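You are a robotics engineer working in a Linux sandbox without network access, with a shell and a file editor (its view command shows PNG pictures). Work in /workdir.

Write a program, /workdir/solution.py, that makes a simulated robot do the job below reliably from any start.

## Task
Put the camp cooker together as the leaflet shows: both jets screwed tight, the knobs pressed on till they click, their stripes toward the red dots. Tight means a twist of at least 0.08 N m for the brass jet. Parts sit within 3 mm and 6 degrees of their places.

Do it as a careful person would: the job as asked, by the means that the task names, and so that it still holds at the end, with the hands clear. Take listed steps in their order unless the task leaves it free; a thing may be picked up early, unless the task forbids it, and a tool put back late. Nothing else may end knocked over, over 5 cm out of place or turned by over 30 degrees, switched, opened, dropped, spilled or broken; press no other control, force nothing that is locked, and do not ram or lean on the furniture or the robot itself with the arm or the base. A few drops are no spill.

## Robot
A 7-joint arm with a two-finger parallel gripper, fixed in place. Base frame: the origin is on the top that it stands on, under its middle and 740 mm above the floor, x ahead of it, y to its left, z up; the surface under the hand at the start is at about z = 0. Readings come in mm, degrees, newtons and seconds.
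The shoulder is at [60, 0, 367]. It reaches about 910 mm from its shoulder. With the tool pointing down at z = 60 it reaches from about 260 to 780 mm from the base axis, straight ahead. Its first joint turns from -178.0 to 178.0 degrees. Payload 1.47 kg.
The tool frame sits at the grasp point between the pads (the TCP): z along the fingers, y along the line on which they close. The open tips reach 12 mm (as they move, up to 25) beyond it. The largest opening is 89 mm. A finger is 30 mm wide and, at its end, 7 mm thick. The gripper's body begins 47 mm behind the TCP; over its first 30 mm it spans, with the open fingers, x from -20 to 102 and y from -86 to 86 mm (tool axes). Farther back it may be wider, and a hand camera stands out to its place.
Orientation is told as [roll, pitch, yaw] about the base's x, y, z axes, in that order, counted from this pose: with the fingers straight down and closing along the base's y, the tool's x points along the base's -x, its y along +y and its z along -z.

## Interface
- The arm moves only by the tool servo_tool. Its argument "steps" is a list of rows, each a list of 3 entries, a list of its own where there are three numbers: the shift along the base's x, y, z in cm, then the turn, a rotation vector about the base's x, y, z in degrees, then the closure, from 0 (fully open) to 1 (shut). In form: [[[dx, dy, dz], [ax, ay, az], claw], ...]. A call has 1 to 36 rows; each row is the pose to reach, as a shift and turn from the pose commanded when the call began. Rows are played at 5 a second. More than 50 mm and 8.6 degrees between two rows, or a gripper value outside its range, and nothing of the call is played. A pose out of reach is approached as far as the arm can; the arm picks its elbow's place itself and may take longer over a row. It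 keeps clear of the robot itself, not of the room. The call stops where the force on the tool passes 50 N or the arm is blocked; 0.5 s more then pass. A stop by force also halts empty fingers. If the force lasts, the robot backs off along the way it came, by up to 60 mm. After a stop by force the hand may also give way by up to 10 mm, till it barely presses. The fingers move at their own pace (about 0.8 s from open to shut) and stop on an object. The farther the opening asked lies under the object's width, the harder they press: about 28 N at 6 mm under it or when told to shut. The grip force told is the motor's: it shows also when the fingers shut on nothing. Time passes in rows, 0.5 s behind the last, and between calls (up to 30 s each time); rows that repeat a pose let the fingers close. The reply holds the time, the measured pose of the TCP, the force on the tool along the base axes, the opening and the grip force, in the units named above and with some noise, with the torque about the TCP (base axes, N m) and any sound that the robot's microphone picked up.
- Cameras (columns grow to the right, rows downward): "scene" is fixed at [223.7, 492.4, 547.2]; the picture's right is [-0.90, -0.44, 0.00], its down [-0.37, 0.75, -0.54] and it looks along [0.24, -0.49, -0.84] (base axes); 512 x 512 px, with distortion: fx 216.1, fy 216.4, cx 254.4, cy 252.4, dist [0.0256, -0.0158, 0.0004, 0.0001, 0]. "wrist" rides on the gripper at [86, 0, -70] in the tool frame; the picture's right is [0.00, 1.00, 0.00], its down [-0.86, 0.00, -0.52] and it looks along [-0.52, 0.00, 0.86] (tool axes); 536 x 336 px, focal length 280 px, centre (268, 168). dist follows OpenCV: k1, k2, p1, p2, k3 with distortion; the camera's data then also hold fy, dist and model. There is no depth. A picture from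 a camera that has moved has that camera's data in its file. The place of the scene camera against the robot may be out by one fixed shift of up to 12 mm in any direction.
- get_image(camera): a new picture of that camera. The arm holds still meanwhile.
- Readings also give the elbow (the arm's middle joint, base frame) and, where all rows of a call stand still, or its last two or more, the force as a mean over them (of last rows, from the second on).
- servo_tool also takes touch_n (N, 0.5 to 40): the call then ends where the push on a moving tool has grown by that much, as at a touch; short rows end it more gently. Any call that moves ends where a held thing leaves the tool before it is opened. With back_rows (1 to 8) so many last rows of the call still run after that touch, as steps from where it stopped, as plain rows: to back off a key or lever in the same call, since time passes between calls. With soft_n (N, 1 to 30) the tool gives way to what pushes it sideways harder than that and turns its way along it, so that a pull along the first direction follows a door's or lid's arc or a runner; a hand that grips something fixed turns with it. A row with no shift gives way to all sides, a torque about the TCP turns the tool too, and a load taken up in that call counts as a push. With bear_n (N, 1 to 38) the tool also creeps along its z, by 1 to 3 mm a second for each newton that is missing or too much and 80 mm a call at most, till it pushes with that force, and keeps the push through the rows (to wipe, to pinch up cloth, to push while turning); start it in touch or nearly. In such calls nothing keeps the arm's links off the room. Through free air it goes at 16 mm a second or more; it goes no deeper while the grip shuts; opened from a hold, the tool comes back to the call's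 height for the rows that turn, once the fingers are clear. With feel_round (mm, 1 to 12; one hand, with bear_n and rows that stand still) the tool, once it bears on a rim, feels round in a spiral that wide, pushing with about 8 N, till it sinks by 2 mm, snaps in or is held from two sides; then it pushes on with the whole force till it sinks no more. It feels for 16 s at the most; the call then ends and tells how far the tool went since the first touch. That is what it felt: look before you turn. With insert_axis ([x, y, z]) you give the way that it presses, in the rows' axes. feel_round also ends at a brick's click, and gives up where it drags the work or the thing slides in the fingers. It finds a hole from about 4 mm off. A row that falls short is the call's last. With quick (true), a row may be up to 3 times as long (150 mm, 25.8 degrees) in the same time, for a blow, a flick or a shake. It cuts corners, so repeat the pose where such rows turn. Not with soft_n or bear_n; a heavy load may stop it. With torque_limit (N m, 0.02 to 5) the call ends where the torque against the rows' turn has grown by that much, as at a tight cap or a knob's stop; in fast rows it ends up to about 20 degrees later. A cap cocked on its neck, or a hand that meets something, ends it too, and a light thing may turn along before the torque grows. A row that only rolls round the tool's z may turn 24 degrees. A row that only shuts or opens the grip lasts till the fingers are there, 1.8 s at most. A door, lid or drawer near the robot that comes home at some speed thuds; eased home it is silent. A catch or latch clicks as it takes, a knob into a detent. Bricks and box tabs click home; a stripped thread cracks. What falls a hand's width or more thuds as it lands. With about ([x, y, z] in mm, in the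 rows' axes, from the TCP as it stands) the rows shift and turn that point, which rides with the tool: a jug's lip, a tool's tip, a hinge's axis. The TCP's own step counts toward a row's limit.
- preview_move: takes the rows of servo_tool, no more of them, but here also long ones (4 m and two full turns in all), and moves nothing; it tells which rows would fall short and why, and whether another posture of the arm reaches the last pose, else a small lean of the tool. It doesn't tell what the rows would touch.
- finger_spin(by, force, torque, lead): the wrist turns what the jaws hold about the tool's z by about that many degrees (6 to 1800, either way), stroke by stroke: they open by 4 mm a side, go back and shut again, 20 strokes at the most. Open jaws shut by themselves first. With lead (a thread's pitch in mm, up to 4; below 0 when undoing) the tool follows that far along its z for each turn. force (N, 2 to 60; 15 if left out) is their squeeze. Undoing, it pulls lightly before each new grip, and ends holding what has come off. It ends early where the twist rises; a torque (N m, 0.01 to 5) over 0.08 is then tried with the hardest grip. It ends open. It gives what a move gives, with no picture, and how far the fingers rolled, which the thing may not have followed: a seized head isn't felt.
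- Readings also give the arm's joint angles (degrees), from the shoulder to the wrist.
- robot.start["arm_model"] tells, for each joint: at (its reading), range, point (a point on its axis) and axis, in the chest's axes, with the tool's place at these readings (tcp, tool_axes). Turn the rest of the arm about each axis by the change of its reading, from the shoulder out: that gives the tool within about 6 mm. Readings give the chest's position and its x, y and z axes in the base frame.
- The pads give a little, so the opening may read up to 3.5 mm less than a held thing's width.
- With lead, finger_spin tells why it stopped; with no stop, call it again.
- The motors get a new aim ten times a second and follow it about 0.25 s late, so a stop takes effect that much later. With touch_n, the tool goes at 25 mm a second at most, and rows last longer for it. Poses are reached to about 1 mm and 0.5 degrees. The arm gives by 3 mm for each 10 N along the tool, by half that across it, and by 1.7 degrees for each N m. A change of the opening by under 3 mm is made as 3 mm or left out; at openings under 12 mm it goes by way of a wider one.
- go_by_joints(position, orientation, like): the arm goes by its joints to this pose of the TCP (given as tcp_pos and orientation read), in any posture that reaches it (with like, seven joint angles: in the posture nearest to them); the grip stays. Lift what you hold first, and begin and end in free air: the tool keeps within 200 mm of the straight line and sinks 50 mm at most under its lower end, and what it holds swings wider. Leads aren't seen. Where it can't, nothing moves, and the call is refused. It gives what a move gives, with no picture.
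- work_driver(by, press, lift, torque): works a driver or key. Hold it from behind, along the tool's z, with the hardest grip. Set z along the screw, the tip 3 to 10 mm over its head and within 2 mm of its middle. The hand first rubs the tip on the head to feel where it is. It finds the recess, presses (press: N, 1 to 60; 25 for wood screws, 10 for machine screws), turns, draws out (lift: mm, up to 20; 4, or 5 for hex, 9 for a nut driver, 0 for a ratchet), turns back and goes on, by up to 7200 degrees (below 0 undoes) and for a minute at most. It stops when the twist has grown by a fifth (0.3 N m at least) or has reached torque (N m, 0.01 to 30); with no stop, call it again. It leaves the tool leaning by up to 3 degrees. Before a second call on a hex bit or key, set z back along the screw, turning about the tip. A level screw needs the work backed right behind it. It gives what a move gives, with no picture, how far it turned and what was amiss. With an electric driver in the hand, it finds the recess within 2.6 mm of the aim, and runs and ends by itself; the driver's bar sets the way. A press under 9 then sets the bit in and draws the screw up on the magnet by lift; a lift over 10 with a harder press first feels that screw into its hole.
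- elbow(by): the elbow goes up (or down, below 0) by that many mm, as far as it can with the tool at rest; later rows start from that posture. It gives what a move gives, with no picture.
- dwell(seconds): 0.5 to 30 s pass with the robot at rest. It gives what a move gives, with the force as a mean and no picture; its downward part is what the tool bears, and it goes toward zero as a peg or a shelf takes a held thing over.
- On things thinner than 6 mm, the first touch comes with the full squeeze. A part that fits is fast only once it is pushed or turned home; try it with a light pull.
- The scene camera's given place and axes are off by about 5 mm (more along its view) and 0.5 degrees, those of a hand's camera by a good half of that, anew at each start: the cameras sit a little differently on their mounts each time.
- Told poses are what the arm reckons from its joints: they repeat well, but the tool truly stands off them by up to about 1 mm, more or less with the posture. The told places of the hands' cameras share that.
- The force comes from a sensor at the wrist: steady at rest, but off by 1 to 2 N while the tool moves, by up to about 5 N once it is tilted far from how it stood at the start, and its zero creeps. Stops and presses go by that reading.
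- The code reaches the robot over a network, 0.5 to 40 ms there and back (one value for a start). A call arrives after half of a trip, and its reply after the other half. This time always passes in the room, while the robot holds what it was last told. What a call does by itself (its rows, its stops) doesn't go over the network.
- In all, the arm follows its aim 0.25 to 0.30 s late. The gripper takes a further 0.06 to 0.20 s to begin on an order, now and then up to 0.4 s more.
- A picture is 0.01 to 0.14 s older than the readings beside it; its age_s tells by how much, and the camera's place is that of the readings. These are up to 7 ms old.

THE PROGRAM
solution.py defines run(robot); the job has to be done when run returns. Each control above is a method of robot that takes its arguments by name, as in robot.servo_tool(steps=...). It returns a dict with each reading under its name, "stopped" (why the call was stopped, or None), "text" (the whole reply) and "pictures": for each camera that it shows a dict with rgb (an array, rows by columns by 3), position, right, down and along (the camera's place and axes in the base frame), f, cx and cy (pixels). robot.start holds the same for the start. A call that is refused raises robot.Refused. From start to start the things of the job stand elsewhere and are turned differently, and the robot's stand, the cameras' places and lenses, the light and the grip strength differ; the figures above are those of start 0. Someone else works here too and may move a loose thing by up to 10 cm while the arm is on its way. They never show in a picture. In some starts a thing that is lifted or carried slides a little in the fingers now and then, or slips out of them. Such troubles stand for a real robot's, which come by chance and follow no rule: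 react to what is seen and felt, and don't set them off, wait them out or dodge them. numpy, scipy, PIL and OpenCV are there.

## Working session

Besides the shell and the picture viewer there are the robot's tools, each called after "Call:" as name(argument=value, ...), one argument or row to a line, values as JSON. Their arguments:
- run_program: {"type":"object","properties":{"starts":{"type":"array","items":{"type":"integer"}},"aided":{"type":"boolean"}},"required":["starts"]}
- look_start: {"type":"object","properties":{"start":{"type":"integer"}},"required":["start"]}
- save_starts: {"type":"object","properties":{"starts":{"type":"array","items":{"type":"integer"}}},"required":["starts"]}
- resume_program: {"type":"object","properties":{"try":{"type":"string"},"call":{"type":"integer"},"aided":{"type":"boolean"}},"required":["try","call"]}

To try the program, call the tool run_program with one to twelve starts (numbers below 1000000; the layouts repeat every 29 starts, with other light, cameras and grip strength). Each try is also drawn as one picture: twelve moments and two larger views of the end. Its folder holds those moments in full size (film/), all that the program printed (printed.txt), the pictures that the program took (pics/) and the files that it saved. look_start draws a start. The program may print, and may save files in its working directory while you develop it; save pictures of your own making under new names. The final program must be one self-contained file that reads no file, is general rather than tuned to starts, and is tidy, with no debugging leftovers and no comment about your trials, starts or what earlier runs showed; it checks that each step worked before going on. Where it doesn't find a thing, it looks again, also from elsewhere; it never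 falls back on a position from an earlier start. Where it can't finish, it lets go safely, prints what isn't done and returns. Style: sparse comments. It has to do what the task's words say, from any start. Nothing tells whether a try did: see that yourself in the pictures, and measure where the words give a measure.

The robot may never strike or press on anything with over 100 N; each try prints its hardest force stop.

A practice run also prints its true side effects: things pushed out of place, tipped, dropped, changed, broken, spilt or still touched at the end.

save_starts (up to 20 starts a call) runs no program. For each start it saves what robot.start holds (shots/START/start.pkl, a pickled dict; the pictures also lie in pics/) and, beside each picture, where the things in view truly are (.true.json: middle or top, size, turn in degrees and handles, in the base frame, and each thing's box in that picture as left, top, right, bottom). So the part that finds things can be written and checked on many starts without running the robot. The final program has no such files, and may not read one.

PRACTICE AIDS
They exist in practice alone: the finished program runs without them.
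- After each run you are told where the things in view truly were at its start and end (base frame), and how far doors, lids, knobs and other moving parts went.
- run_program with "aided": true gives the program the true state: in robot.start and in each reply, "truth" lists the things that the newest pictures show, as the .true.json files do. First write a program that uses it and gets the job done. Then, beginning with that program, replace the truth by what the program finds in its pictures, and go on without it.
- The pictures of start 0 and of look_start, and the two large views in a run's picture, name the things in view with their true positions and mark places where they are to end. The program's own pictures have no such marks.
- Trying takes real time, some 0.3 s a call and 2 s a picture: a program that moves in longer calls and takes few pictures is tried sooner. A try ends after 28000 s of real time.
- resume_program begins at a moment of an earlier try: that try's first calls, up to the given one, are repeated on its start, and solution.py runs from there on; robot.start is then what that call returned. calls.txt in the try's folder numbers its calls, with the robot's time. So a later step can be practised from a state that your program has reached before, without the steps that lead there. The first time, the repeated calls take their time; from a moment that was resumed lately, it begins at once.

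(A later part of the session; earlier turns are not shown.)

```bash
cd /workdir; cat build.sh; cat t_near.py; grep -n "bead_shift" -B12 -A25 src/h*.py | head -220
```

```text
#!/bin/bash
# usage: build.sh [extra.py]  -> solution.py
cd /workdir; cat src/[a-z]_*.py $1 > solution.py; python3 -c "import solution"
import dev,glob,json,os,numpy as np,cv2
S=dev.load(); globals().update(S)
K={k.name:k for k in (JET,DISH,*RINGS,*CAPS,SUPPORT,KNOB,SHIELD)}
def F(f): return f and Frame(np.array(f[0]),np.array(f[1]))
def job_of(d):
    j=Job.__new__(Job); j.case,j.leaflet=F(d['case']),F(d['leaflet']); j.loose=[Part(K[n],F(f)) for n,f in d['loose']]; j.waiting=[]
    j.table=[np.array(p) for p in d['table']]; j.rack=[Part(RACK,F(f)) for f in d['rack']]; j.done,j.todo=list(STEPS[:d['done']]),list(STEPS[d['done']:]); return j
252-        self.load = Load(kind, arm.tool.inverse() * frame, arm.width, arm.pose)
253-
254-    def grip(self, plan):
255-        """Goes down over the part, grips it, sees how it sits in the fingers and lifts it."""
256-        arm, (kind, before) = self.arm, plan.part
257-        pose = grasp_pose(plan.hold, before, plan.take, plan.lean)
258-        self.loose, self.astray, self.fresh = [part for part in self.loose if part is not plan.part], before.p, False
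259-        if arm.touch(pose, 3):
260-            raise Lost(f'something is in the way of the {kind.name}')
261-        self.shut(kind, before, plan.hold.width)
262-        view = self.look()
263-        if kind is SHIELD:
264:            after, share = before * upright(bead_shift(before, view), 0), 1
265-        else:
266-            after, share = fit(kind.shape, before, [view], (1, 1, 0, 0, 0, 2 * bool(kind.symmetry)), (6, 4, 3, 2, 1.5))
267-        if kind is DISH and share < 0.2:
268-            self.load = None
269-            raise Trouble('the drip dish does not show where it should be held')
270-        first, second, meant = view.tool.local(before.p), view.tool.local(after.p), tool_at(pose).inverse() * before
271-        x, _, z = first if share < 0.6 else second if abs(second[0] - first[0]) > 1.5 else (first + second) / 2
272-        held = arm.tool.inverse() * view.tool * Frame(np.array([x, meant.p[1], z]), meant.R)
273-        clear = outside(pose, np.vstack([hand_points(arm.width), held.place(kind.points)]))
274-        self.load = self.load._replace(held=held, source=clear)
275-        arm.line(raised(clear, 26 if kind is SHIELD else 5), 8)
276-
277-    def let_go(self):
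278-        """Opens a little and draws back upward; returns the frame at which the part was left."""
279-        arm, load = self.arm, self.load
280-        frame, self.load = arm.tool * load.held, None
281-        self.astray = frame.place(BODIES[load.kind].middle)
282-        arm.jaws(load.width + load.kind.slack)
283-        top = frame.place(load.kind.points)[:, 2].max()
284-        arm.play(straight(arm.pose, raised(arm.pose, max(top + 6 - lowest(arm.pose, hand_points(arm.width)), 0)), 10))
285-        return frame
286-
287-    def set_down(self, pose):
288-        self.travel(raised(pose, 40))
289-        self.arm.touch(raised(pose, -4), 3)
```

```bash
cd /workdir; cat src/h_job.py
```

```text
# ---------------------------------------------------------------- the job

STEPS = ([(kind, upright(x, y, z, yaw)) for kinds, y, z, yaw in (
    ((JET, JET), BURNER_Y, 69, 0), ((DISH, DISH), BURNER_Y, DECK, 0), (RINGS, BURNER_Y, 57.3, 0), (CAPS, BURNER_Y, 84.7, 0),
    ((SUPPORT, SUPPORT), BURNER_Y, DECK, 0), ((KNOB, KNOB), SPINDLE_Y, 57.5, 90)) for kind, x in zip(kinds, SIDES)]
    + [(SHIELD, upright(x, y, DECK, yaw)) for x, y, yaw in SLOTS])
TIGHT = 0.08
OFFSETS = np.array([(x, y, 0) for x in np.arange(-4, 4.1, 0.4) for y in np.arange(-5.2, 5.3, 0.4)])
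# A load: its kind, its frame in the tool's, its width, and the pose in which it was taken.
Load = namedtuple('Load', 'kind held width source')


class Job:
    def __init__(self, robot):
        self.robot, self.arm = robot, Arm(robot)
        self.mount, self.front, self.case, self.leaflet = np.zeros(9), facing(0), None, None
        self.loose, self.table, self.rack, self.ruled_out, self.waiting = [], [], [], [], []
        self.todo, self.done = list(STEPS), []
        self.load, self.astray = None, None
        self.lost, self.fresh, self.hemmed_in = True, False, False

    def look(self):
        view = View(self.robot.get_image(camera='wrist')['pictures']['wrist'], self.arm.tool, self.arm.width)
        view.correct(self.mount)
        return view

    def blocks(self, without=None):
        rows = [np.array(STAND_BLOCKS + self.waiting, float)]
        rows += [blocks_at(part.kind.blocks, part.frame) for part in self.loose + self.rack if part is not without]
        if self.case:
            rows += [blocks_at(CASE_BLOCKS, self.case)] + [blocks_at(kind.blocks, self.case * seat) for kind, seat in self.done]
        if self.leaflet:
            rows.append(blocks_at(LEAFLET_BLOCKS, self.leaflet))
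        return np.vstack(rows)

    def missing(self):
        """The kinds of the parts whose places aren't known."""
        kinds = [kind for kind, _ in self.todo]
        known = [part.kind for part in (*self.loose, self.load) if part] + [SHIELD] * len(self.waiting)
        return [kind for kind in kinds if kinds.count(kind) > known.count(kind)]

    def travel(self, goal):
        """A load goes slowly, low and over bare table, so that it comes to no harm if it slips. The hand rolls only over the goal."""
        arm, load, blocks = self.arm, self.load, self.blocks()
        centre, points, gait = np.zeros(3), hand_points(max(arm.width, 89 * (1 - arm.claw))), EMPTY
        if load:
            centre, points = load.held.place(BODIES[load.kind].middle), np.vstack([points, load.held.place(load.kind.points)])
            gait = LADEN._replace(over=LADEN.over + load.kind.sag, berth=LADEN.berth + max(load.kind.half))
        elif self.astray is not None:
            blocks = np.vstack([blocks, (*self.astray[:2], 0, 0, 0, 110, ground(self.case, self.astray) + 85)])
        gait = gait._replace(floor=max([gait.floor] + [kind.height + 30 for kind in self.missing()]))
        if abs(goal.roll) > 5:
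            level = Pose(goal.p, goal.heading, 0.0)
            level = raised(level, max(clear_height(level, points, blocks, gait) - goal.p[2], 0))
            arm.glide(route(arm.pose, eased(level), centre, points, blocks, gait), gait.step)
        arm.glide(route(arm.pose, eased(goal), centre, points, blocks, gait), gait.step)

    # ------------------------------------------------------------ looking round

    def look_round(self):
        """Pictures of the whole table from above: an outer arc and an inner one, which end short of the stand's post."""
        arm, views = self.arm, []
        side = 1 if polar(arm.tool.p)[1] < self.front.yaw else -1
        arm.follow(rise(arm.pose, 370))
        for radius, z, lean, span in ((470, 370, -28, 76), (390, 330, -5, -70)):
            for heading in self.front.yaw + side * np.linspace(-span, span, 5):
                arm.hop(Pose(from_polar(radius, np.clip(heading, -160, 98), z), heading, lean))
                views.append(self.look())
        return views

    def look_from(self, pose):
        """A picture from the pose, or from as near to it as the arm can fold."""
        try:
            self.travel(raised(pose, max(clear_height(pose, hand_points(self.arm.width), self.blocks(), EMPTY) - pose.p[2], 0)))
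        except Trouble:
            if not self.arm.cramped:
                raise
        view = self.look()
        self.arm.untangle()
        return view

    def look_at(self, point):
        """Close pictures of a point from several sides."""
        bearing, side, views = polar(point)[1], -100 if twist(self.arm.pose) < -30 else 100, []
        for heading, lean, height in ((side, -10, 170), (0, -20, 190), (0, 10, 130), (-side, -10, 170)):
            R = axes(bearing + heading, lean)
            camera, sight = R @ [86, 0, -70], R @ [-0.39, 0, 0.93]
            views.append(self.look_from(Pose(point + sight * (height + camera[2]) / sight[2] - camera, bearing + heading, lean)))
        return views

    def look_at_case(self, case):
        """The pictures also tell how the camera sits on its mount."""
        views = self.look_at(case.p + DECK * UP)
        found = [(view, frame) for view in views for frame, merit in [find_case([view], [case])] if merit > 0.25]
        if len(found) < 3:
            raise Trouble('the cooker does not show clearly')
        views, frames = zip(*found)
        self.case, self.mount = calibrate(case_shape, frames, views)
        return list(views)

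    def find_cooker(self):
        """Returns the cooker's frame, and pictures of the table that are centred on the side where it stands."""
        for bearing in (self.front.yaw, 70, -90, 0):
            self.front = facing(bearing)
            views = self.look_round()
            peaks = TopView(views, self.front, (0, -550), (750, 550)).peaks(SOCKETS, 2)
            guesses = [peak * upright(0, 0, 0, yaw) * upright(0, -BURNER_Y) for _, peak in peaks for yaw in (0, 180)]
            case, merit = find_case(views, guesses + [self.case] * bool(self.case))
            if merit > 0.2:
                ahead = polar(case.p)[1] + np.clip(wrap(case.yaw + 90 - polar(case.p)[1], 180), -45, 45)
                if abs(ahead - bearing) > 20:
                    self.front = facing(ahead)
                    views = self.look_round()
                return case, views
        raise Trouble('the cooker was not found')

    def survey(self):
        """Finds the cooker, the leaflet and the parts that are still to be fitted."""
        self.arm.jaws(89)
        case, views = self.find_cooker()
        settled = self.mount.any() and close_to(case, self.case, 5, 1.5)
        self.case = self.case if settled else case
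        self.leaflet = self.find_leaflet(TopView(views, self.front, (150, -500), (850, 500)))
        if not settled:
            views += self.look_at_case(case)
            for view in views:
                view.correct(self.mount)
        top = TopView(views, self.front, (-150, -800), (850, 800))
        found = find_parts(top, [kind for kind, _ in self.todo], self.open_table(top), self.ruled_out)
        self.loose = [part for part in found if part.kind is not SHIELD or not self.rack or self.by_rack(part.frame, 150)]
        self.table += [part.frame.p for part in self.loose] + [self.case.p]
        if self.leaflet:
            self.table += list(self.leaflet.place([(-200, 60, 0), (200, 60, 0)]))
        self.rack += [Part(RACK, part.frame) for part in self.loose if part.kind is SHIELD]
        self.lost, self.fresh = False, True
        if len(self.loose) == len(self.todo):
            self.astray = None

    def by_rack(self, frame, reach):
        return any(np.linalg.norm(frame.p - bay.frame.p) < reach for bay in self.rack)

    def find_leaflet(self, top):
        x = top.cells[..., 0]
        peaks = top.peaks(LEAFLET, 1, (x > 400) & (x < 680) & self.open_table(top, leaflet=False))
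        return peaks[0][1] if peaks else self.leaflet

    def open_table(self, top, leaflet=True):
        """Where loose parts may stand; from above, a seated shield looks like one on the table beside the cooker."""
        points, margin = top.points, 35 * any(kind is SHIELD for kind, _ in self.done)
        taken = np.all(np.abs(self.case.local(points)[..., :2]) - margin < [186, 110], axis=-1)
        taken |= (points[..., 0] < 130) & (np.abs(points[..., 1] - 42) < 167)
        if leaflet and self.leaflet:
            x, y, _ = np.moveaxis(self.leaflet.local(points), -1, 0)
            taken |= (np.abs(x) < 212) & (y > 0)
        return ~taken

    def find_again(self, part, view):
        """Where the part is now; it may have been moved a little way."""
        kind = part.kind
        fits = [fit(kind.shape, part.frame * upright(0, aside), [view], (5, 5, 0, 0, 0, 6 * bool(kind.symmetry)), reaches)
                for aside in (0, -2, 2) for reaches in ((10, 7, 5, 3, 2, 1.5), (4, 3, 2, 1.5))]
        frame, share = max(fits, key=lambda found: found[1])
        unmoved = close_to(part.frame, frame, 4.5 if kind is SHIELD else 3, 2.5)
        if share > (0.42 if unmoved else 0.6) and (kind is not KNOB or stripe_light(frame, [view]) > 0.4):
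            return frame
        if kind is SHIELD:
            if share > 0.3 and self.fresh:
                return frame
            raise Lost('the shields are not where they were')
        top = TopView([view], upright(*part.frame.p[:2]), (-190, -190), (190, 190))
        others = [other.frame.p for other in self.loose if other is not part]
        found = [new.frame for new in find_parts(top, [kind] * 4, self.open_table(top), self.ruled_out)
                 if all(np.linalg.norm((new.frame.p - p)[:2]) > 15 for p in others)]
        if not found:
            self.ruled_out.append(part)
            raise Lost(f'the {kind.name} is not where it was')
        return min(found, key=lambda frame: np.linalg.norm(frame.p - part.frame.p))

    def spot(self, views, point, reach):
        (kind, seat), known = self.todo[0], self.loose + self.rack + [Part(kind, self.case * seat) for kind, seat in self.done]
        return find_stray(kind, views, point, reach, self.front, self.case, known, self.case * seat)

    def seek(self, kind, point):
        """Looks closely round a point, and again where the part seems to lie; returns (merit, frame, views)."""
        for reach in (210, 40):
            views = self.look_at(point * [1, 1, 0] + (ground(self.case, point) + 10) * UP)
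            merit, frame = self.spot(views, point, reach)
            point, before = frame.place(BODIES[kind].middle) if frame else point, point
            if np.linalg.norm((point - before)[:2]) < 45:
                break
        return merit, frame, views

    def search(self, kind):
        """Finds a part that has fallen or gone missing, however it lies; one that stands ready is noted as loose."""
        self.arm.jaws(89)
        merit, frame, views = (0, None, []) if self.astray is None else self.seek(kind, self.astray)
        if merit < 1.25:
            _, guess = self.spot(self.look_round(), self.front.place([300, 0, 0]), 800)
            if guess:
                merit, frame, views = max((merit, frame, views), self.seek(kind, guess.p), key=lambda found: found[0])
        if merit < 0.8:
            raise Trouble(f'no {kind.name} was found')
        self.astray, rest = frame.place(BODIES[kind].middle), RACK_FLOOR * (kind is SHIELD and self.by_rack(frame, 45))
        if frame.tilt < 9 and abs(frame.p[2] - rest) < 3.5:
            self.loose.append(Part(kind, measure(kind, upright(*frame.p[:2], rest, frame.yaw), views)[0]))
            self.astray = None
        return frame

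    # ------------------------------------------------------------ taking a part

    def choose(self, kind, seat):
        parts = [part for part in self.loose if part.kind is kind]
        plans = [plan_seating(part, seat, self.blocks(part)) for part in parts]
        if kind is SHIELD and all(plan.hold is None for plan in plans):
            plans = [plan_move(part, seat, self.blocks(part), kind.spare_holds, kind.leans) for part in parts]
        elif kind is not SHIELD and min(plan.cost for plan in plans) > 2 * DETOUR:
            plans += [plan_detour(part, seat, self.blocks(part), self.table) for part in parts]
        return min(plans, key=lambda plan: plan.cost)

    def approach(self, kind, seat):
        """Stands over a part of the kind, and returns a plan that fits where the part is seen now."""
        for _ in range(4):
            plan = self.choose(kind, seat)
            if plan.hold is None:
                return plan
            self.arm.claw = 1 - (plan.hold.width + kind.slack) / 89
            pose = outside(grasp_pose(plan.hold, plan.part.frame, plan.take, plan.lean), hand_points(plan.hold.width + kind.slack))
            self.travel(side_look(plan.part.frame) if kind is SHIELD else raised(pose, 65))
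            part = Part(kind, self.find_again(plan.part, self.look()))
            self.loose = [part if other is plan.part else other for other in self.loose]
            if close_to(plan.part.frame, part.frame, 8, 10):
                return plan._replace(part=part)
        raise Trouble(f'the {kind.name} is seen in a different place each time')

    def take(self, plan):
        kind, pose = plan.part.kind, grasp_pose(plan.hold, plan.part.frame, plan.take, plan.lean)
        if kind is SHIELD:
            self.travel(raised(pose, 70))
        way = [raised(q, kind.height - plan.hold.tips + 8) for q in (outside(pose, hand_points(self.arm.width)), pose, pose)]
        self.arm.follow(self.arm.through(way, 20))
        self.grip(plan)

    def shut(self, kind, frame, width, tolerance=2.5):
        """Shuts the fingers on a part at the frame."""
        arm = self.arm
        arm.jaws(80 * (width > 80))
        arm.play([arm.pose])
        if abs(arm.width - width) > tolerance:
            raise Trouble(f'the {kind.name} was not gripped')
        self.load = Load(kind, arm.tool.inverse() * frame, arm.width, arm.pose)

    def grip(self, plan):
        """Goes down over the part, grips it, sees how it sits in the fingers and lifts it."""
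        arm, (kind, before) = self.arm, plan.part
        pose = grasp_pose(plan.hold, before, plan.take, plan.lean)
        self.loose, self.astray, self.fresh = [part for part in self.loose if part is not plan.part], before.p, False
        if arm.touch(pose, 3):
            raise Lost(f'something is in the way of the {kind.name}')
        self.shut(kind, before, plan.hold.width)
        view = self.look()
        if kind is SHIELD:
            after, share = before * upright(bead_shift(before, view), 0), 1
        else:
            after, share = fit(kind.shape, before, [view], (1, 1, 0, 0, 0, 2 * bool(kind.symmetry)), (6, 4, 3, 2, 1.5))
        if kind is DISH and share < 0.2:
            self.load = None
            raise Trouble('the drip dish does not show where it should be held')
        first, second, meant = view.tool.local(before.p), view.tool.local(after.p), tool_at(pose).inverse() * before
< truncated lines 271-391 >
...en_at(tips)
            reply = arm.read(self.robot.finger_spin(by=720, lead=1.0, torque=0.12))
            arm.aim, arm.claw = arm.tool, 1 - arm.width / 89
            if 'twist' in (reply['stopped'] or ''):
                open_at(5.5)
                if self.tighten() > 1.25 * TIGHT:
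                    self.note_done()
                    arm.jaws(34)
                    return arm.follow(rise(arm.pose, arm.pose.p[2] + 40))
        raise Trouble('the jet does not get tight')

    def tighten(self):
        """Turns the jet on in small steps, and returns the greatest twist that it bore at rest."""
        arm, borne = self.arm, 0.0
        arm.line(arm.pose._replace(heading=arm.pose.heading + max(0.0, -60 - twist(arm.pose))))
        pose, calm = arm.pose, arm.torque
        arm.jaws(0)
        for angle in np.arange(1.5, 100, 1.5):
            stopped = arm.play([pose._replace(heading=pose.heading - angle)] * 2)
            borne = max(borne, arm.torque - calm)
            if stopped or borne > 1.8 * TIGHT:
                break
        return borne

    def press(self):
        """Presses the knob on; if no click was heard, a light pull tells whether it is fast."""
        arm, pose = self.arm, self.arm.pose
        for depth in range(1, 20):
            if 'snap' in arm.heard or arm.force[2] > 41 or arm.play([raised(pose, -depth)]):
                break
        arm.line(pose, 4)
        if 'snap' not in arm.heard and not arm.touch(raised(pose, 8), 1, 6):
            raise Trouble('the knob does not click')

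    def note_done(self):
        self.done.append(self.todo.pop(0))
        self.astray = None

    def seat(self, plan, seat):
        arm, kind = self.arm, plan.part.kind
        heading = plan.seat.yaw + plan.leave + plan.hold.heading
        self.travel(raised(self.pose_at(self.case * seat, heading, plan.lean), kind.entry + kind.sag + 20))
        view = self.look()
        self.check_load(view)
        self.check_case(view)
        arm.heard, place = '', self.case * seat
        if kind is SHIELD:
            if arm.width > plan.hold.width + 2:
                raise Trouble('the wind shield has slid down to its bead')
            self.gauge(self.pose_at(place, heading, plan.lean))
        (self.thread if kind in (JET, KNOB) else self.lower)(self.pose_at(place, heading, plan.lean))
        if kind is JET:
            return self.screw(place)
        if kind is KNOB:
            self.press()
        self.let_go()
        self.note_done()
        arm.follow(rise(arm.pose, arm.pose.p[2] + 35))
        if kind is not KNOB and not self.looks_seated(kind, place):
            self.todo.insert(0, self.done.pop())
            self.astray = place.p
            raise Trouble(f'the {kind.name} does not seem to sit in its place')

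    def looks_seated(self, kind, place):
        if kind is SHIELD:
            outward = place.R[:, 1] * np.sign((place.p - self.case.p) @ place.R[:, 1])
            view = self.look_from(shifted(self.arm.pose, 65 * outward))
            return face_tint(place, view) > 0.1 or bead_offset(place, view) is not None
        frame, share = fit(kind.shape, place, [self.look()], (3, 3, 0, 0, 0, 4 * bool(kind.symmetry)), (8, 5, 3, 2, 1.5))
        return share > 0.4 and close_to(place, frame, 2.7, 5)

    def steady(self, seat):
        """Where a shield has tipped to one side of its slot, a finger eases its bead back."""
        arm, place, opening = self.arm, self.case * seat, 28
        plan = plan_move(Part(SHIELD, place), place, self.blocks(), [Hold(0, 0, 75, 0, opening - SHIELD.slack, 0)], SHIELD.leans)
        if plan.hold is None:
            return
        over = raised(grasp_pose(plan.hold, place, plan.take, plan.lean), 50)
        arm.claw = 1 - opening / 89
        self.travel(over)
        view, beyond, side = self.look(), 1.4, 0
        self.check_case(view)
        place = self.case * seat
        low = grasp_pose(plan.hold, place, plan.take, plan.lean)
        for _ in range(6):
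            aside = bead_offset(place, view)
            if aside is None or abs(aside) < 4:
                return
            beyond, side = beyond + 0.8 * side * np.sign(aside), np.sign(aside)
            arm.line(raised(low, 15))
            if not arm.touch(low, 4):
                arm.line(shifted(low, -side * (opening / 2 - 3 + beyond) * place.R[:, 1]), 1)
                arm.line(low, 3)
            arm.line(over)
            view = self.look()

    # ------------------------------------------------------------ setting a fallen part right

    def load_points(self):
        return np.vstack([hand_points(self.arm.width), self.load.held.place(BODIES[self.load.kind].corners)])

    def leave_on_table(self, lean, turned):
        pose = plan_rest(self.arm.tool.p, lean, turned, self.load_points(), self.blocks(), self.table)
        if pose is None:
            raise Trouble('there is no free spot on the table')
        self.travel(raised(pose, 45)._replace(lean=max(lean, -10)))
        arm, over = self.arm, self.arm.pose
        if lean < -30:
            arm.hop(over)
        arm.line(raised(pose, 20))
        arm.touch(raised(pose, -4))
        self.let_go()
        arm.line(raised(over, 30))

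    def stand_up(self, part):
        arm, regrip = self.arm, plan_regrip(part, self.blocks())
        if regrip.pose is None or self.hemmed_in:
            self.hemmed_in = False
            return self.drag(part)
        arm.claw = 1 - (regrip.width + 14) / 89
        self.travel(raised(regrip.pose, BODIES[part.kind].size / 2 + 15))
        if arm.touch(regrip.pose, 2) and arm.tool.p[2] > regrip.pose.p[2] + 2.5:
            self.hemmed_in = True
            raise Trouble(f'something is in the way of the fallen {part.kind.name}')
        self.shut(*part, regrip.width, 5)
        if arm.touch(raised(arm.pose, 12), 3, 10):
            self.let_go()
            raise Trouble(f'the fallen {part.kind.name} is caught')
        self.leave_on_table(regrip.lean, regrip.twist)

    def drag(self, part):
        """Draws a part away from what it lies against or too close to."""
        draw = plan_draw(part, self.blocks())
        if draw:
            return self.draw_out(BODIES[part.kind].size + 14, *draw)
        arm, (pose, way) = self.arm, plan_drag(part, self.blocks())
        arm.claw = 1.0
        self.travel(raised(pose, 30))
        arm.touch(raised(pose, -40), 1.5, 3)
        arm.wipe(shifted(arm.pose, way))
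        arm.follow(rise(arm.pose, arm.pose.p[2] + 70))
        self.astray = part.frame.place(BODIES[part.kind].middle) + way

    def draw_out(self, opening, inner, outer):
        arm = self.arm
        arm.claw = 1 - opening / 89
        self.travel(raised(outer, 40))
        if not arm.play(arm.through([outer, inner], 3), touch_n=4):
            arm.jaws(0)
            self.astray = outer.p
        arm.touch(raised(outer, 1), 3, 15)
        arm.jaws(opening)
        arm.follow(rise(arm.pose, arm.pose.p[2] + 70))

    def move_clear(self, part):
        self.loose, self.astray = [other for other in self.loose if other is not part], part.frame.p
        self.arm.jaws(89)
        merit, frame, _ = self.seek(part.kind, part.frame.p)
        if merit < 0.8:
            self.ruled_out.append(part)
            raise Lost(f'the {part.kind.name} is not where it was')
        (self.drag if part.kind is SHIELD else self.stand_up)(Part(part.kind, frame))

    def take_by_edges(self, frame, pose, side):
        """The fingers open only just wide enough, so one first sweeps the bead along while the other rides over the plate."""
        arm, to_bead = self.arm, side * unit(pose.heading + 90)
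        low = shifted(pose, 2.8 * UP + 4 * to_bead)._replace(roll=-2.0 * side)
        self.travel(raised(low, 15))
        arm.touch(low, 1.5, 3)
        arm.line(shifted(low, -7 * to_bead), 2)
        arm.line(shifted(pose, 4 * UP - 0.5 * to_bead), 2)
        arm.touch(raised(arm.pose, -8), 1, 3)
        arm.line(raised(arm.pose, 0.8))
        self.shut(SHIELD, frame, 85)
        arm.line(raised(arm.pose, 12), 3)

    def lean_on_cooker(self, pose):
        arm = self.arm
        self.travel(backed(pose, 30))
        arm.touch(pose, 1.5, 2)
        self.load, self.astray = None, arm.tool.place(self.load.held.place(BODIES[SHIELD].middle))
        arm.jaws(89)
        arm.line(backed(arm.pose, 30), 3)
        arm.line(Pose(arm.pose.p + 110 * UP, pose.heading, 0.0))

    def regrip(self, seat):
        """Stands the held shield on the table, where the fingers keep it from falling, and seats it with a new, deep grip."""
        arm, held = self.arm, self.load.held
        plan = plan_stand(arm.tool.p, self.case * seat, self.blocks(), self.table)
        standing = pose_of(plan.part.frame * upright(0, 0, 0, plan.take + 180 * (held.R[0, 0] < 0)) * held.inverse())
        self.travel(raised(standing, SHIELD.sag + 10))
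        arm.touch(raised(standing, -15), 1.5, 4)
        self.load, self.astray = None, plan.part.frame.p
        arm.jaws(15)
        arm.touch(raised(grasp_pose(plan.hold, plan.part.frame, plan.take, plan.lean), 25), 3, 3)
        self.grip(plan)
        self.seat(plan, seat)

    def take_by_bead(self, frame, pose):
        arm = self.arm
        arm.claw, self.hemmed_in = 1 - 18 / 89, True
        self.travel(backed(pose, 35))
        arm.touch(pose, 1.5, 3)
        self.shut(SHIELD, frame, 6)
        if arm.touch(shifted(pose, 15 * (UP + frame.R[:, 2])), 3, 10):
            self.let_go()
            raise Trouble('the fallen wind shield is caught')
        self.hemmed_in = False

    def can_wait(self, frame, seat):
        """A shield that has fallen by the rack is left there while others can still be taken from it."""
        self.waiting = [block for block in self.waiting if np.linalg.norm(self.astray[:2] - block[:2]) > 20]
        block = (*self.astray[:2], frame.yaw, 70, 42 * np.sin(np.radians(frame.tilt)), 3, frame.place(SHIELD.points)[:, 2].max())
        if any(np.linalg.norm(part.frame.p - self.astray) < 200 and
               plan_seating(part, self.case * seat, np.vstack([self.blocks(part), block])).hold for part in self.loose):
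            self.waiting, self.astray = self.waiting + [block], None
        return self.astray is None

    def rescue_shield(self, frame):
        """Does the next thing that a fallen shield needs to get clear, lean against the cooker, and be taken by its bead."""
        frame = raised(frame, -frame.p[2] * (frame.p[2] < 4 and frame.tilt < 58))
        pose = frame.tilt < 58 and not self.hemmed_in and plan_bead_grip(frame, self.blocks())
        if pose:
            return self.take_by_bead(frame, pose)
        self.hemmed_in = False
        grip = abs(frame.tilt - 89) < 6 and plan_edge_grip(frame, self.case, self.blocks())
        if not grip:
            return self.drag(Part(SHIELD, frame))
        self.take_by_edges(frame, *grip)
        leaning = plan_lean(self.case, self.load.held, self.blocks())
        if leaning is None:
            return self.leave_on_table(0.0, 100 * np.sign(twist(self.arm.pose) or 1))
        self.lean_on_cooker(leaning)

    def rescue(self, kind, seat):
        frame, place = self.search(kind), self.case * seat
        off = place.inverse() * frame
        if self.astray is None:
            return
        aside = np.linalg.norm(off.place(BODIES[kind].middle)[:2])
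        in_place = aside < (7.5 if kind is SHIELD else 3.5) and off.tilt < 8 and abs(wrap(off.yaw, kind.symmetry or 1)) < 6
        if in_place and kind is JET and off.p[2] < 5.5:
            self.arm.claw = 1 - 25 / 89
            self.travel(Pose(place.p + 50 * UP, polar(place.p)[1], 0.0))
            self.screw(place)
        elif in_place and kind not in (JET, KNOB) and off.p[2] < 3:
            self.note_done()
        elif kind is not SHIELD:
            self.stand_up(Part(kind, frame))
        elif not self.can_wait(frame, seat):
            self.rescue_shield(frame)

    # ------------------------------------------------------------ the order of work

    def advance(self):
        """Does the next thing that the next part needs."""
        kind, seat = self.todo[0]
        if self.load:
            return self.regrip(seat)
        if self.lost:
            return self.survey()
        place = self.case * seat
        if self.waiting and self.astray is None and not (self.loose and self.choose(kind, place).hold):
            self.astray = np.array([*self.waiting.pop()[:2], 0])
        if self.astray is not None or all(part.kind is not kind for part in self.loose):
            return self.rescue(kind, seat)
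        plan = self.approach(kind, place)
        if plan.hold is None:
            return self.move_clear(plan.part)
        self.take(plan)
        if plan.seat is place:
            return self.seat(plan, seat)
        frame = self.set_down(self.pose_at(plan.seat, plan.seat.yaw + plan.leave + plan.hold.heading, plan.lean))
        self.loose, self.astray = self.loose + [Part(kind, upright(*frame.p[:2], 0, frame.yaw))], None

    def recover(self):
        """After a trouble: frees the hand, unless a shield still hangs in it."""
        self.arm.untangle()
        if not (self.holding() and self.load.kind is SHIELD and self.arm.width < 10):
            self.free_hand()

    def free_hand(self):
        """Puts down what is held, or notes where it fell, and rises."""
        arm = self.arm
        arm.untangle()
        if self.holding() and self.load.kind is SHIELD and np.linalg.norm(arm.tool.p - self.load.source.p) > 30:
            self.leave_on_table(0.0, 0.0)
        elif self.holding():
            arm.play(rise(arm.pose, arm.pose.p[2] + 10))
            self.set_down(self.load.source)
        elif self.load:
            self.astray, self.load = arm.tool.place(self.load.held.p), None
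        elif arm.claw == 1:
            arm.jaws(arm.width + 12)
        arm.play(rise(arm.pose, arm.pose.p[2] + 50 * (arm.pose.p[2] < 200)))


def run(robot):
    job, trouble, attempts = Job(robot), None, 0
    while job.todo and attempts < 24:
        left = len(job.todo)
        try:
            if trouble:
                print('Trying again:', trouble)
                job.recover()
            trouble = None
            job.advance()
        except (Trouble, robot.Refused) as error:
            trouble = error
            job.lost |= isinstance(error, Lost) or 'force' in str(error)
        attempts = 0 if len(job.todo) < left else attempts + 1
        job.lost |= attempts in (8, 16)
    try:
        job.free_hand()
        for seat in [seat for kind, seat in job.done if kind is SHIELD]:
            job.steady(seat)
    except (Trouble, robot.Refused):
        job.arm.jaws(job.arm.width + 15)
    with suppress(robot.Refused):
        job.arm.play(rise(job.arm.pose, 300))
    if job.todo:
        print('Not done:', ', '.join(kind.name for kind, _ in job.todo), f'({trouble})' if trouble else '')
```

```bash
cd /workdir; cat dbg.py drill2.py verdict.py; cat dev.py; sed -n 1,100p src/f_find.py; wc -l src/*; grep -n "shift" runs/124_start11*/printed.txt
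```

```text
# ======== development log (not part of the final file)
np.set_printoptions(precision=1, suppress=True, linewidth=200)
import pickle as _pk, traceback as _tb, time as _time
_J = {}
_L = []
def _log(*a): _L.append(' '.join(map(str, ('[%d #%d %.0fs]' % (_J.get('n', 0), _J.get('pic', 0), _J.get('t', 0)), *a))))
def _wrap(cls, name, after=None, before=None):
    f = getattr(cls, name) if isinstance(cls, type) else cls[name]
    def g(*a, **k):
        if before: before(*a, **k)
        r = f(*a, **k)
        if after: after(r, *a, **k)
        return r
    setattr(cls, name, g) if isinstance(cls, type) else cls.__setitem__(name, g)
class _R:
    Refused = None
    def __init__(s, r): s.r = r; s.start = r.start; s.Refused = r.Refused
    def __getattr__(s, name):
        def call(**k):
            _J['n'] = _J.get('n', 0) + 1
            o = getattr(s.r, name)(**k); _J['t'] = o.get('t', _J.get('t', 0))
            if name == 'get_image': _J['pic'] = _J.get('pic', 0) + 1
            if 'truth' in o: _J['truth'] = o['truth']
            if 'joint angles' in o: _J['last'] = o
            st = o.get('stopped')
            so = [l for l in o['text'].split('\n') if l.startswith('stops so far')]
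            if so and so != _J.get('so'): _J['so'] = so; _log('STOP FORCE', so[0][13:], name, (st or '')[:70], o['tcp_pos'], o['joint angles'], o['wrist_force'])
            if name == 'finger_spin': _log('spin', o['tcp_pos'], st and st[:60], o.get('fingers rolled'), o.get('strokes'), o['wrist_torque'], o['width'])
            elif (st and 'changed by as much' not in st and 'sank' not in st) or 'out of reach' in o['text']: _log('STOP', name, st, o['tcp_pos'], o['wrist_force'], o['joint angles'], o['text'][-150:].replace('\n', '|') if not st else '')
            if 'heard' in o: _log('heard', o['heard'], o['wrist_force'])
            return o
        return call
def _fit_log(r, shape, frame, views, spread, *a, **k):
    if _J.get('fit'):
        d = frame.inverse() * r[0]; ax = views[0].tool.R
        _log('   ', _J['fit'], (r[0].p - frame.p) @ ax, Rotation.from_matrix(r[0].R @ frame.R.T).as_rotvec(degrees=True) @ ax, '%.2f' % r[1])
_wrap(globals(), 'fit', _fit_log)
def _tag(name):
    f = getattr(Job, name)
    def g(*a, **k):
        old = _J.get('fit'); _J['fit'] = name
        try: return f(*a, **k)
        finally: _J['fit'] = old
    setattr(Job, name, g)
for _n in ('grip', 'check_load', 'check_case'): _tag(_n)
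def _mute(name):
    f = globals()[name]
    def g(*a, **k):
        old = _J.get('fit'); _J['fit'] = None
        try: return f(*a, **k)
        finally: _J['fit'] = old
    globals()[name] = g
_mute('find_stray'); _mute('find_parts'); _mute('find_case')
def _plan_log(p, job, kind, seat):
    if p.hold is None: return _log('NO PLAN TROUBLE', kind.name, p.part.frame.p)
    a, b = grasp_pose(p.hold, p.part.frame, p.take, p.lean), grasp_pose(p.hold, p.seat, p.leave, p.lean)
    _log(kind.name.upper(), p.part.frame.p[:2], 'cost %.0f lean %d' % (p.cost, p.lean), 'detour' * (p.seat is not seat), *['r%d b%d t%d' % (*polar(q.p), twist(q)) for q in (a, b)])
_wrap(Job, 'choose', _plan_log)
def _touch_log(r, arm, goal, *a, **k):
    if r: _log('    touch', arm.tool.p - goal.p, arm.force, 'w', arm.width)
_wrap(Arm, 'touch', _touch_log)
_wrap(Job, 'thread', lambda r, job, pose: _log('    felt', (job.arm.tool.p - pose.p) @ turn('z', pose.heading)))
_wrap(Job, 'take', lambda r, job, plan: _log('    width', job.arm.width))
_wrap(Job, 'survey', lambda r, job: _log('SURVEY', len(job.loose), 'of', len(job.todo), job.case.p, '%.1f' % job.case.yaw, job.mount, job.leaflet and job.leaflet.p))
_wrap(Job, '__init__', lambda r, job, robot: _J.update(job=job))
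def _trouble(s, *a): Exception.__init__(s, *a); _log('TROUBLE', *a)
Trouble.__init__ = _trouble
_KINDS = {k.name: k for k in (JET, DISH, *RINGS, *CAPS, SUPPORT, KNOB, SHIELD)}
_SNAP = {}
def _f(f): return f and (f.p.tolist(), f.R.tolist())
def _F(f): return f and Frame(np.array(f[0]), np.array(f[1]))
def _snap(job, *a):
    _SNAP[_J.get('n', 0)] = dict(front=job.front.yaw, mount=job.mount.tolist(), case=_f(job.case), leaflet=_f(job.leaflet), loose=[(p.kind.name, _f(p.frame)) for p in job.loose],
        table=[p.tolist() for p in job.table], rack=[_f(f.frame) for f in job.rack], done=len(job.done), claw=job.arm.claw)
_wrap(Job, 'advance', before=lambda job: job.case and job.astray is None and _snap(job))
_tag('looks_seated')
_wrap(globals(), 'face_tint', lambda r, place, view: _log('FACE %.2f' % r, view.sees(place.place([[(x, 0, z) for x in range(-60, 61, 5)] for z in (44, 118)])).sum(1), place.local(view.camera.p)))
_wrap(Job, 'find_again', lambda r, job, part, view: _log('    again', part.frame.local(r.p), '%.1f' % (r.yaw - part.frame.yaw)))
_wrap(globals(), 'bead_offset', lambda r, place, view: _log('      bead', r, [(place.local(c), t) for c, t in _near(SHIELD, place.p)]))
def _near(kind, p):
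    T = sorted([t for t in _J.get('truth', []) if t['name'] == kind.name], key=lambda t: np.linalg.norm(np.array(t['centre']) - p))
    return [(np.array(t['centre']), t['tilt']) for t in T[:1]]
_wrap(Job, 'seek', lambda r, job, kind, *a: _log('SEEK', kind.name, '%.2f' % r[0], *([r[1].place(BODIES[kind].middle), 'tilt %.0f' % r[1].tilt, _near(kind, r[1].p)] if r[1] else [])))
_wrap(globals(), 'plan_regrip', lambda r, *a: _log('REGRIP cost %.0f' % r.cost, *([r.pose.p, 'tw %.0f' % twist(r.pose), r.pose.lean, '->', r.lean, '%.0f' % r.twist] if r.pose else [])))
_wrap(globals(), 'plan_rest', lambda r, *a: _log('  rest', r and (r.p, round(twist(r)))))
_wrap(Job, 'drag', before=lambda *a: _log('DRAG'))
_wrap(Job, 'take_by_edges', before=lambda job, f, pose, side: _log('EDGES', side, '%.0f' % twist(pose)))
_wrap(Job, 'lean_on_cooker', lambda r, job, q: _log('LEANS', job.case.local(q.p).round(), np.round([twist(q), *q[2:]])))
_wrap(Job, 'take_by_bead', before=lambda job, f, q: _log('LEANS take', job.case.local(f.p).round(), f.local(q.p)[0].round(), np.round([twist(q), *q[2:]])))
def _restore(d):
    survey = Job.survey
    def first(job):
        Job.survey = survey; job.lost = False; job.front = facing(d.get('front', 0))
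        job.mount, job.case, job.leaflet = np.r_[d['mount'], 0, 0, 0][:9], _F(d['case']), _F(d['leaflet'])
        job.loose = [Part(_KINDS[n], _F(f)) for n, f in d['loose']]; job.table = [np.array(p) for p in d['table']] + list(job.leaflet.place([(-200, 60, 0), (200, 60, 0)])); job.rack = [Part(RACK, _F(f)) for f in d['rack']]
        job.done, job.todo, job.arm.claw = list(STEPS[:d['done']]), list(STEPS[d['done']:]), d['claw']
    Job.survey = first
_run = run
def run(robot):
    t0 = _time.process_time()
    try: _run(_R(robot))
    except Exception: print(_tb.format_exc()[-600:])
    __import__('json').dump(_SNAP, open('snap.json', 'w'))
    open('log.txt', 'w').write('\n'.join(_L))
    print('\n'.join([l[:110] for l in _L if any(w in l for w in ('TROUBLE', 'FORCE', 'SURVEY', 'detour', 'SEEK', 'REGRIP', 'DRAG', 'EDGES', 'LEANS'))][:_J.get('lines', 18)]))
    print('END', _J['t'], 'todo', [k.name for k, _ in _J['job'].todo])
    _log('END cpu %.0f' % (_time.process_time() - t0))
_wrap(Arm, 'set_elbow', lambda r, arm, aside: aside > 5 and _log('      elbow %.0f b %.0f' % (aside, polar(arm.tool.p)[1]), _J['j0'], '->', arm.joints), before=lambda arm, aside: _J.update(j0=arm.joints[:3]))
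_wrap(globals(), 'bead_shift', lambda r, f, view: _log('    shift %.1f' % r, [f.local(c) for c, t in _near(SHIELD, f.p)]))
_wrap(Job, 'regrip', before=lambda job, plan: _log('LEANS regrip'))
def _untangle_log(arm):
    if arm.cramped or abs(arm.joints[2] - dodge(arm.pose)) > 35 or abs(arm.joints[4]) > 85: _log('DRAG? no, untangle', arm.cramped, arm.joints.round(), arm.tool.p.round())
_wrap(Arm, 'untangle', before=_untangle_log)
_wrap(globals(), 'plan_drag', lambda r, *a: _log('DRAG plan', r[0].p, '%.0f' % twist(r[0]), r[0].lean, r[1]))
_wrap(Job, 'draw_out', lambda r, job, o, a, b: _log('DRAG out', a.p, a.heading, a.lean))
# drill: the first carry of each listed step is dropped somewhere on its way by opening the fingers
import random as _rd
_DROP = {}
_travel = Job.travel
def _drop(job, goal):
    k = len(job.done)
    if not job.load or k not in _DROP or goal.p[2] < 70 or job.load.width > 3 and k > 11: return _travel(job, goal)
    rng = _rd.Random(int(job.case.p[0]) + k); lo, hi, *to = _DROP.pop(k)
    if to: goal = Pose(np.array(to[:3], float), polar(to)[1] + to[3], 0.0)
    arm, glide = job.arm, job.arm.glide
    def part_way(way, step):
        n = max(2, int(len(way) * rng.uniform(lo, hi))); glide(way[:max(n - 3, 1)], step)
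        rows = [r for a, b in zip([arm.pose] + way[max(n - 3, 1):n + 1], way[max(n - 3, 1):n + 1]) for r in straight(a, b, step)][:6] or [arm.pose]
        claw = max(1 - (arm.width + (30 if job.load.kind is SHIELD else 12)) / 89, 0)
        steps = [[((tool_at(q).p - arm.aim.p) / 10).tolist(), Rotation.from_matrix(tool_at(q).R @ arm.aim.R.T).as_rotvec(degrees=True).tolist(),
                  1.0 if i < len(rows) - 3 else claw] for i, q in enumerate(rows)]
        arm.read(arm.robot.servo_tool(steps=steps)); arm.aim = arm.tool; arm.play([arm.pose] * 3); job.load = job.load._replace(width=200)
        raise Trouble('drill drop %s %.2f at %s' % (job.load.kind.name, n / len(way), arm.tool.place(job.load.held.p)))
    arm.glide = part_way
    try: _travel(job, goal)
    finally: del arm.glide
Job.travel = _drop
_adv = Job.advance
def _capped(job):
    _J['tries'] = _J.get('tries', 0) + 1 if _J.get('left') == len(job.todo) else 0; _J['left'] = len(job.todo)
    if _J['tries'] > 9 or len(job.done) >= _J.get('until', 99): job.todo.clear(); return
    _adv(job)
Job.advance = _capped
_TOPPLE = {}
_travel2 = Job.travel
def _topple(job, goal):
    k = len(job.done)
    if not job.load or k not in _TOPPLE: return _travel2(job, goal)
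    roll, z = _TOPPLE.pop(k); arm = job.arm
    spot = free_spots(job.table, job.blocks())[0][1]
    over = Pose(spot + 130 * UP, polar(spot)[1], 0.0); _travel(job, over)
    arm.line(over._replace(roll=roll)); arm.line(Pose(spot + z * UP, over.heading, 0.0, roll))
    at = arm.tool.place(job.load.held.p); arm.jaws(arm.width + 25); arm.line(raised(arm.pose, 60)); arm.line(over)
    job.astray, job.load = at, None
    raise Trouble('drill topple at %s' % at)
Job.travel = _topple
_SLIDE = {}
_grip = Job.grip
def _slid(job, plan):
    _grip(job, plan); k = len(job.done)
    if k in _SLIDE:
        s, arm = _SLIDE.pop(k), job.arm; top = arm.pose
        arm.line(raised(top, -26), 6); arm.jaws(16); arm.line(raised(top, s - 26), 6); arm.jaws(0); arm.play([arm.pose]); _log('LEANS slid', s, arm.width)
        arm.line(raised(top, max(0, s - 26)), 6)
Job.grip = _slid
_cl = Job.check_load
def _cl2(job, view):
    before = job.load.held; _cl(job, view); _log('LEANS check', (job.load.held.p - before.p), job.arm.width)
Job.check_load = _cl2
_ASKEW = set()
_cl3 = Job.check_load
def _cl4(job, view):
    if len(job.done) in _ASKEW: _ASKEW.remove(len(job.done)); raise Trouble('drill askew')
    _cl3(job, view)
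Job.check_load = _cl4
_MID = {JET: 76, DISH: 62, RINGS[0]: 74, RINGS[1]: 74, CAPS[0]: 93, CAPS[1]: 93, SUPPORT: 86, KNOB: 70, SHIELD: 97.7}
_run2 = _run
def _run(robot):
    _run2(robot)
    job = _J['job']
    if "truth" not in robot.start or job.case is None: return
    n, T = len(_L), []
    for k in (0, 1):
        job.arm.hop(eased(Pose(job.case.p + 330 * UP - 60 * unit(polar(job.case.p)[1]) + 90 * (2 * k - 1) * job.case.R[:, 0], polar(job.case.p)[1], -10)))
        job.look(); T += _J['truth']
    out = []
    def near(kind, p): return min([t for t in T if t['name'] == kind.name], key=lambda t: np.linalg.norm(t['centre'] - p), default=None)
    pairs = [(np.array([*s.p[:2], _MID[k]]), near(k, job.case.place([*s.p[:2], _MID[k]]))) for k, s in STEPS[2:12]]
    pairs = [(a, np.array(t['centre'], float)) for a, t in pairs if t and np.linalg.norm(t['centre'] - job.case.place(a)) < 9]
    if len(pairs) > 3:
        x = least_squares(lambda x: np.concatenate([(upright(x[0], x[1], 0, x[2]).place(a) - b)[:2] for a, b in pairs]), [*job.case.p[:2], job.case.yaw], loss='soft_l1').x
        job.case = upright(x[0], x[1], 0, x[2])
    for i, (kind, seat) in enumerate(STEPS):
        p = job.case.place([*seat.p[:2], _MID[kind]])
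        c = sorted([t for t in T if t['name'] == kind.name], key=lambda t: np.linalg.norm(t['centre'] - p))
        if not c or kind is JET and np.linalg.norm(c[0]['centre'] - p) > 50:
            out += ['%d unseen' % i] * (kind not in (JET, *RINGS)); continue
        e = (c[0]['centre'] - p) @ job.case.R; yaw = wrap(c[0]["yaw"] - job.case.yaw - seat.yaw * (kind is not KNOB), kind.symmetry or 1)
        if np.linalg.norm(e[:2]) > 2.6 or abs(e[2]) > 1.4 or c[0]['tilt'] > 4 or abs(yaw) > 3.5:
            out.append('%d %s %s tilt %d yaw %.0f' % (i, kind.name, e, c[0]['tilt'], yaw))
    print('tilts', [t['tilt'] for t in {tuple(t['centre']): t for t in T if t['name'] == SHIELD.name}.values()])
    print('VERDICT', '; '.join(out) or 'all right')
import json,glob,os,cv2,numpy as np,sys
np.set_printoptions(precision=2,suppress=True,linewidth=170)
def picture(f):
    j=json.load(open(f[:-4]+'.json')); j={k:(np.array(v) if isinstance(v,list) else v) for k,v in j.items()}
    j['rgb']=cv2.imread(f)[:,:,::-1].copy(); return j
def dataset(run):
    fs=sorted(glob.glob(f'runs/{run}/pics/*wrist.png'))[1:]; log=json.load(open(f'runs/{run}/log.json'))
    T={}
    for l in log:
        for t in l['truth']: T[(t['name'],tuple(t['centre']))]=t
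    return [picture(f) for f in fs],log,list(T.values())
def load():
    g={'__name__':'sol'}
    src=''.join(open(f).read() for f in sorted(glob.glob('/workdir/'+os.environ.get('SRC','src')+'/[a-z]_*.py'))); open('/tmp/sol_dev.py','w').write(src); exec(compile(src,'/tmp/sol_dev.py','exec'),g); return g
def view_of(S,p,opening=89):
    from scipy.spatial.transform import Rotation as Rot
    cam=S['Frame'](p['position'],Rot.from_matrix(np.c_[p['right'],p['down'],p['along']]).as_matrix())
    a=np.array([-.5167,0,.8562]); inl=S['Frame'](np.array([86.4,-.75,-70.3]),np.c_[[0,1,0],np.cross(a,[0,1,0]),a])
    return S['View'](p,cam*inl.inverse(),opening)
def overlay(S,v,items,k=4,box=None,size=None,gamma=.7):
    im=(255*(np.clip(v.rgb[:,:,::-1],0,255)/255)**gamma).astype(np.uint8); im[v.free==0]=im[v.free==0]*.7+[60,0,0]
    U=[v.project(S['moved'](sh(fr.local(v.camera.p)),fr)[:,:3]) for sh,fr in items]
    if box is None:
        A=np.vstack(U); lo=np.clip(A.min(0)-8,0,[500,300]); hi=np.clip(A.max(0)+8,lo+20,[536,336]); box=(int(lo[0]),int(lo[1]),int(hi[0]),int(hi[1]))
    x0,y0,x1,y1=box
    if size: k=size/max(x1-x0,y1-y0)
    im=cv2.resize(im[y0:y1,x0:x1],None,fx=k,fy=k,interpolation=cv2.INTER_CUBIC)
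    for u in np.vstack(U) if U else []:
        if np.abs(u).max()<2000: cv2.circle(im,(int(((u[0]-x0+.5)*k-.5)*8),int(((u[1]-y0+.5)*k-.5)*8)),9,(0,0,255),-1,cv2.LINE_AA,3)
    return im
def sheet(ims,cols,out='/workdir/v/a.png'):
    h=max(i.shape[0] for i in ims); w=max(i.shape[1] for i in ims); M=np.zeros(((len(ims)+cols-1)//cols*h,cols*w,3),np.uint8)
    for k,i in enumerate(ims): M[k//cols*h:k//cols*h+i.shape[0],k%cols*w:k%cols*w+i.shape[1]]=i
    cv2.imwrite(out,M)
def shot_truth(s):
    T={}
    for f in glob.glob(f'/workdir/shots/{s}/pics/*.true.json'):
        j=json.load(open(f)); j=[v for v in j.values() if isinstance(v,list) and v and isinstance(v[0],dict)][0]
        for t in j: T[t['name'],tuple(t['centre'])]=t
    return list(T.values())


# ---------------------------------------------------------------- finding things

def tints(logs):
    red, green, blue = np.moveaxis(logs.astype(np.float32), -1, 0)
    yellow = (red + green) / 2 - blue
    return {'dark': -green, 'yellow': yellow, 'pale': -yellow,
            'green': (np.exp(green) - np.exp(red)) / np.exp(np.nanpercentile(green, 70))}


class TopView:
    """Pictures laid together on level planes, as if seen from straight above."""
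    CELL, RIM = 2.0, 115

    def __init__(self, views, frame, low, high):
        self.views, self.frame, self.planes = views, frame, {}
        self.cells = np.stack(np.meshgrid(*(np.arange(a, b, self.CELL) for a, b in zip(low, high)), indexing='ij'), -1)
        self.points = frame.place(np.insert(self.cells, 2, 0, axis=-1))

    def tints(self, z):
        if z not in self.planes:
            points, total, weights = self.points + z * UP, 0.0, 1e-12
            for view in self.views:
                pixels, rays = view.project(points), points - view.camera.p
                weight = view.sample(view.free, pixels) * 1e5 * rays[..., 2] ** 8 / (rays ** 2).sum(-1) ** 5
                total, weights = total + np.log(view.sample(view.rgb, pixels) + 8) * weight[..., None], weights + weight
            self.planes[z] = tints(np.where(weights[..., None] > 1e-6, total / weights[..., None], np.nan))
        return self.planes[z]

    def peaks(self, sketch, count, allowed=None):
        """The places that are most like the sketch, as (score, frame)."""
        tint = np.pad(self.tints(sketch.height)[sketch.tint] / sketch.contrast, self.RIM, constant_values=np.nan)
        rows, columns = self.points.shape[:2]
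        best, yaws = np.full((rows, columns), -1, np.float32), np.zeros((rows, columns))
        for yaw in sketch.yaws:
            score = np.zeros_like(best)
            for (i, j, _), (k, m, _) in np.round(np.array(sketch.pairs) @ turn('z', yaw).T / self.CELL).astype(int) + self.RIM:
                score += cv2.patchNaNs(np.clip(tint[i:i + rows, j:j + columns] - tint[k:k + rows, m:m + columns], -1, 1), 0)
            score = cv2.GaussianBlur(score / len(sketch.pairs), (0, 0), 0.7)
            yaws[score > best] = yaw
            best = np.maximum(best, score)
        if allowed is not None:
            best[~allowed] = -1
        found = []
        while len(found) < count and best.max() > 0.3:
            i, j = np.unravel_index(best.argmax(), best.shape)
            found.append((float(best[i, j]), self.frame * upright(*self.cells[i, j], 0, yaws[i, j])))
            best[max(i - 12, 0):i + 13, max(j - 12, 0):j + 13] = -1
        return found


def best_views(views, point, count=3):
    rays = np.array([point - view.camera.p for view in views])
    merit = [view.sees(point[None])[0] * ray[2] ** 4 / (ray @ ray) ** 3 for view, ray in zip(views, rays)]
    return [views[i] for i in np.argsort(merit)[::-1][:count] if merit[i] > 0.3 * max(merit)]


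def measure(kind, frame, views, reaches=(4, 3, 2, 1.5)):
    """Fits a part that stands about at the frame; a knob is tried in all directions."""
    spread = (5, 5, 0, 0, 0, 8 if kind.symmetry else 0)
    turns = range(0, 360, 20) if kind is KNOB else [0]
    fits = [fit(kind.shape, frame * upright(0, 0, 0, yaw), views, spread, reaches) for yaw in turns]
    return max(fits, key=lambda f: f[1] + (stripe_light(f[0], views) if kind is KNOB else 0))


def stripe_light(frame, views):
    """About 1 where the knob's white stripe shows, and 0 where it doesn't."""
    points = frame.place([[(x, 0, 25) for x in (4, 7.5, 11)], [(x, 0, 25) for x in (-4, -7.5, -11)]])
    lit, plain = np.mean([np.log(view.sample(view.rgb, view.project(points)).min(-1) + 20) for view in views], axis=0)
    return float(np.clip(lit - plain.mean(), 0, 1.2).mean())


def face_tint(place, view):
    """How much greener the face of a shield at the place is than the cooker behind it."""
    behind = -45 * np.sign(place.local(view.camera.p)[1])
    points = place.place([[(x, y, z) for x in range(-50, 51, 4)] for y, z in ((0, 44), (behind, 30))])
    red, green, _ = np.moveaxis(np.log(view.sample(view.rgb, view.project(points)) + 20), -1, 0)
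    face, cooker = (np.median(tint[seen]) if seen.any() else 0 for tint, seen in zip(green - red, view.sees(points)))
    return face - cooker


def bead_offset(place, view):
    """How far a shield's bead stands to the side of its place, or None where no bead shows."""
    asides = np.arange(-14, 14.1, 0.5)
    points = place.place([[(x, y, 82) for x in range(-64, 65, 4)] for y in asides])
    green = view.sample(tints(np.log(view.rgb + 8))['green'], view.project(points))
    merit = np.clip(np.minimum(green[7:-11], green[11:-7]) - np.maximum(green[:-18], green[18:]), -0.05, 0.1).mean(1)
    return asides[9 + merit.argmax()] if merit.max() > 0.035 else None


def bead_shift(frame, view):
    """How far along its length a held shield is from the frame, by where the green of its bead ends."""
    end, shifts = np.sign(frame.local(view.camera.p)[0]), np.arange(-14, 14, 0.1)
    points = frame.place([[(end * (70 + shift), y, 79.8) for shift in shifts] for y in (-2, 2)])
    red, green, _ = np.log(view.sample(view.rgb, view.project(points)) + 20).mean(0).T
    return end * shifts[np.cumsum(np.sign(green - red - (green - red)[-30:].mean() - 0.12)).argmax()]


Part = namedtuple('Part', 'kind frame')
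   264 src/a_arm.py
   157 src/b_view.py
    95 src/c_shapes.py
    61 src/d_case.py
   120 src/e_parts.py
   124 src/f_find.py
   153 src/f_stray.py
   198 src/g_room.py
   177 src/g_stray.py
   712 src/h_job.py
  2061 total
```

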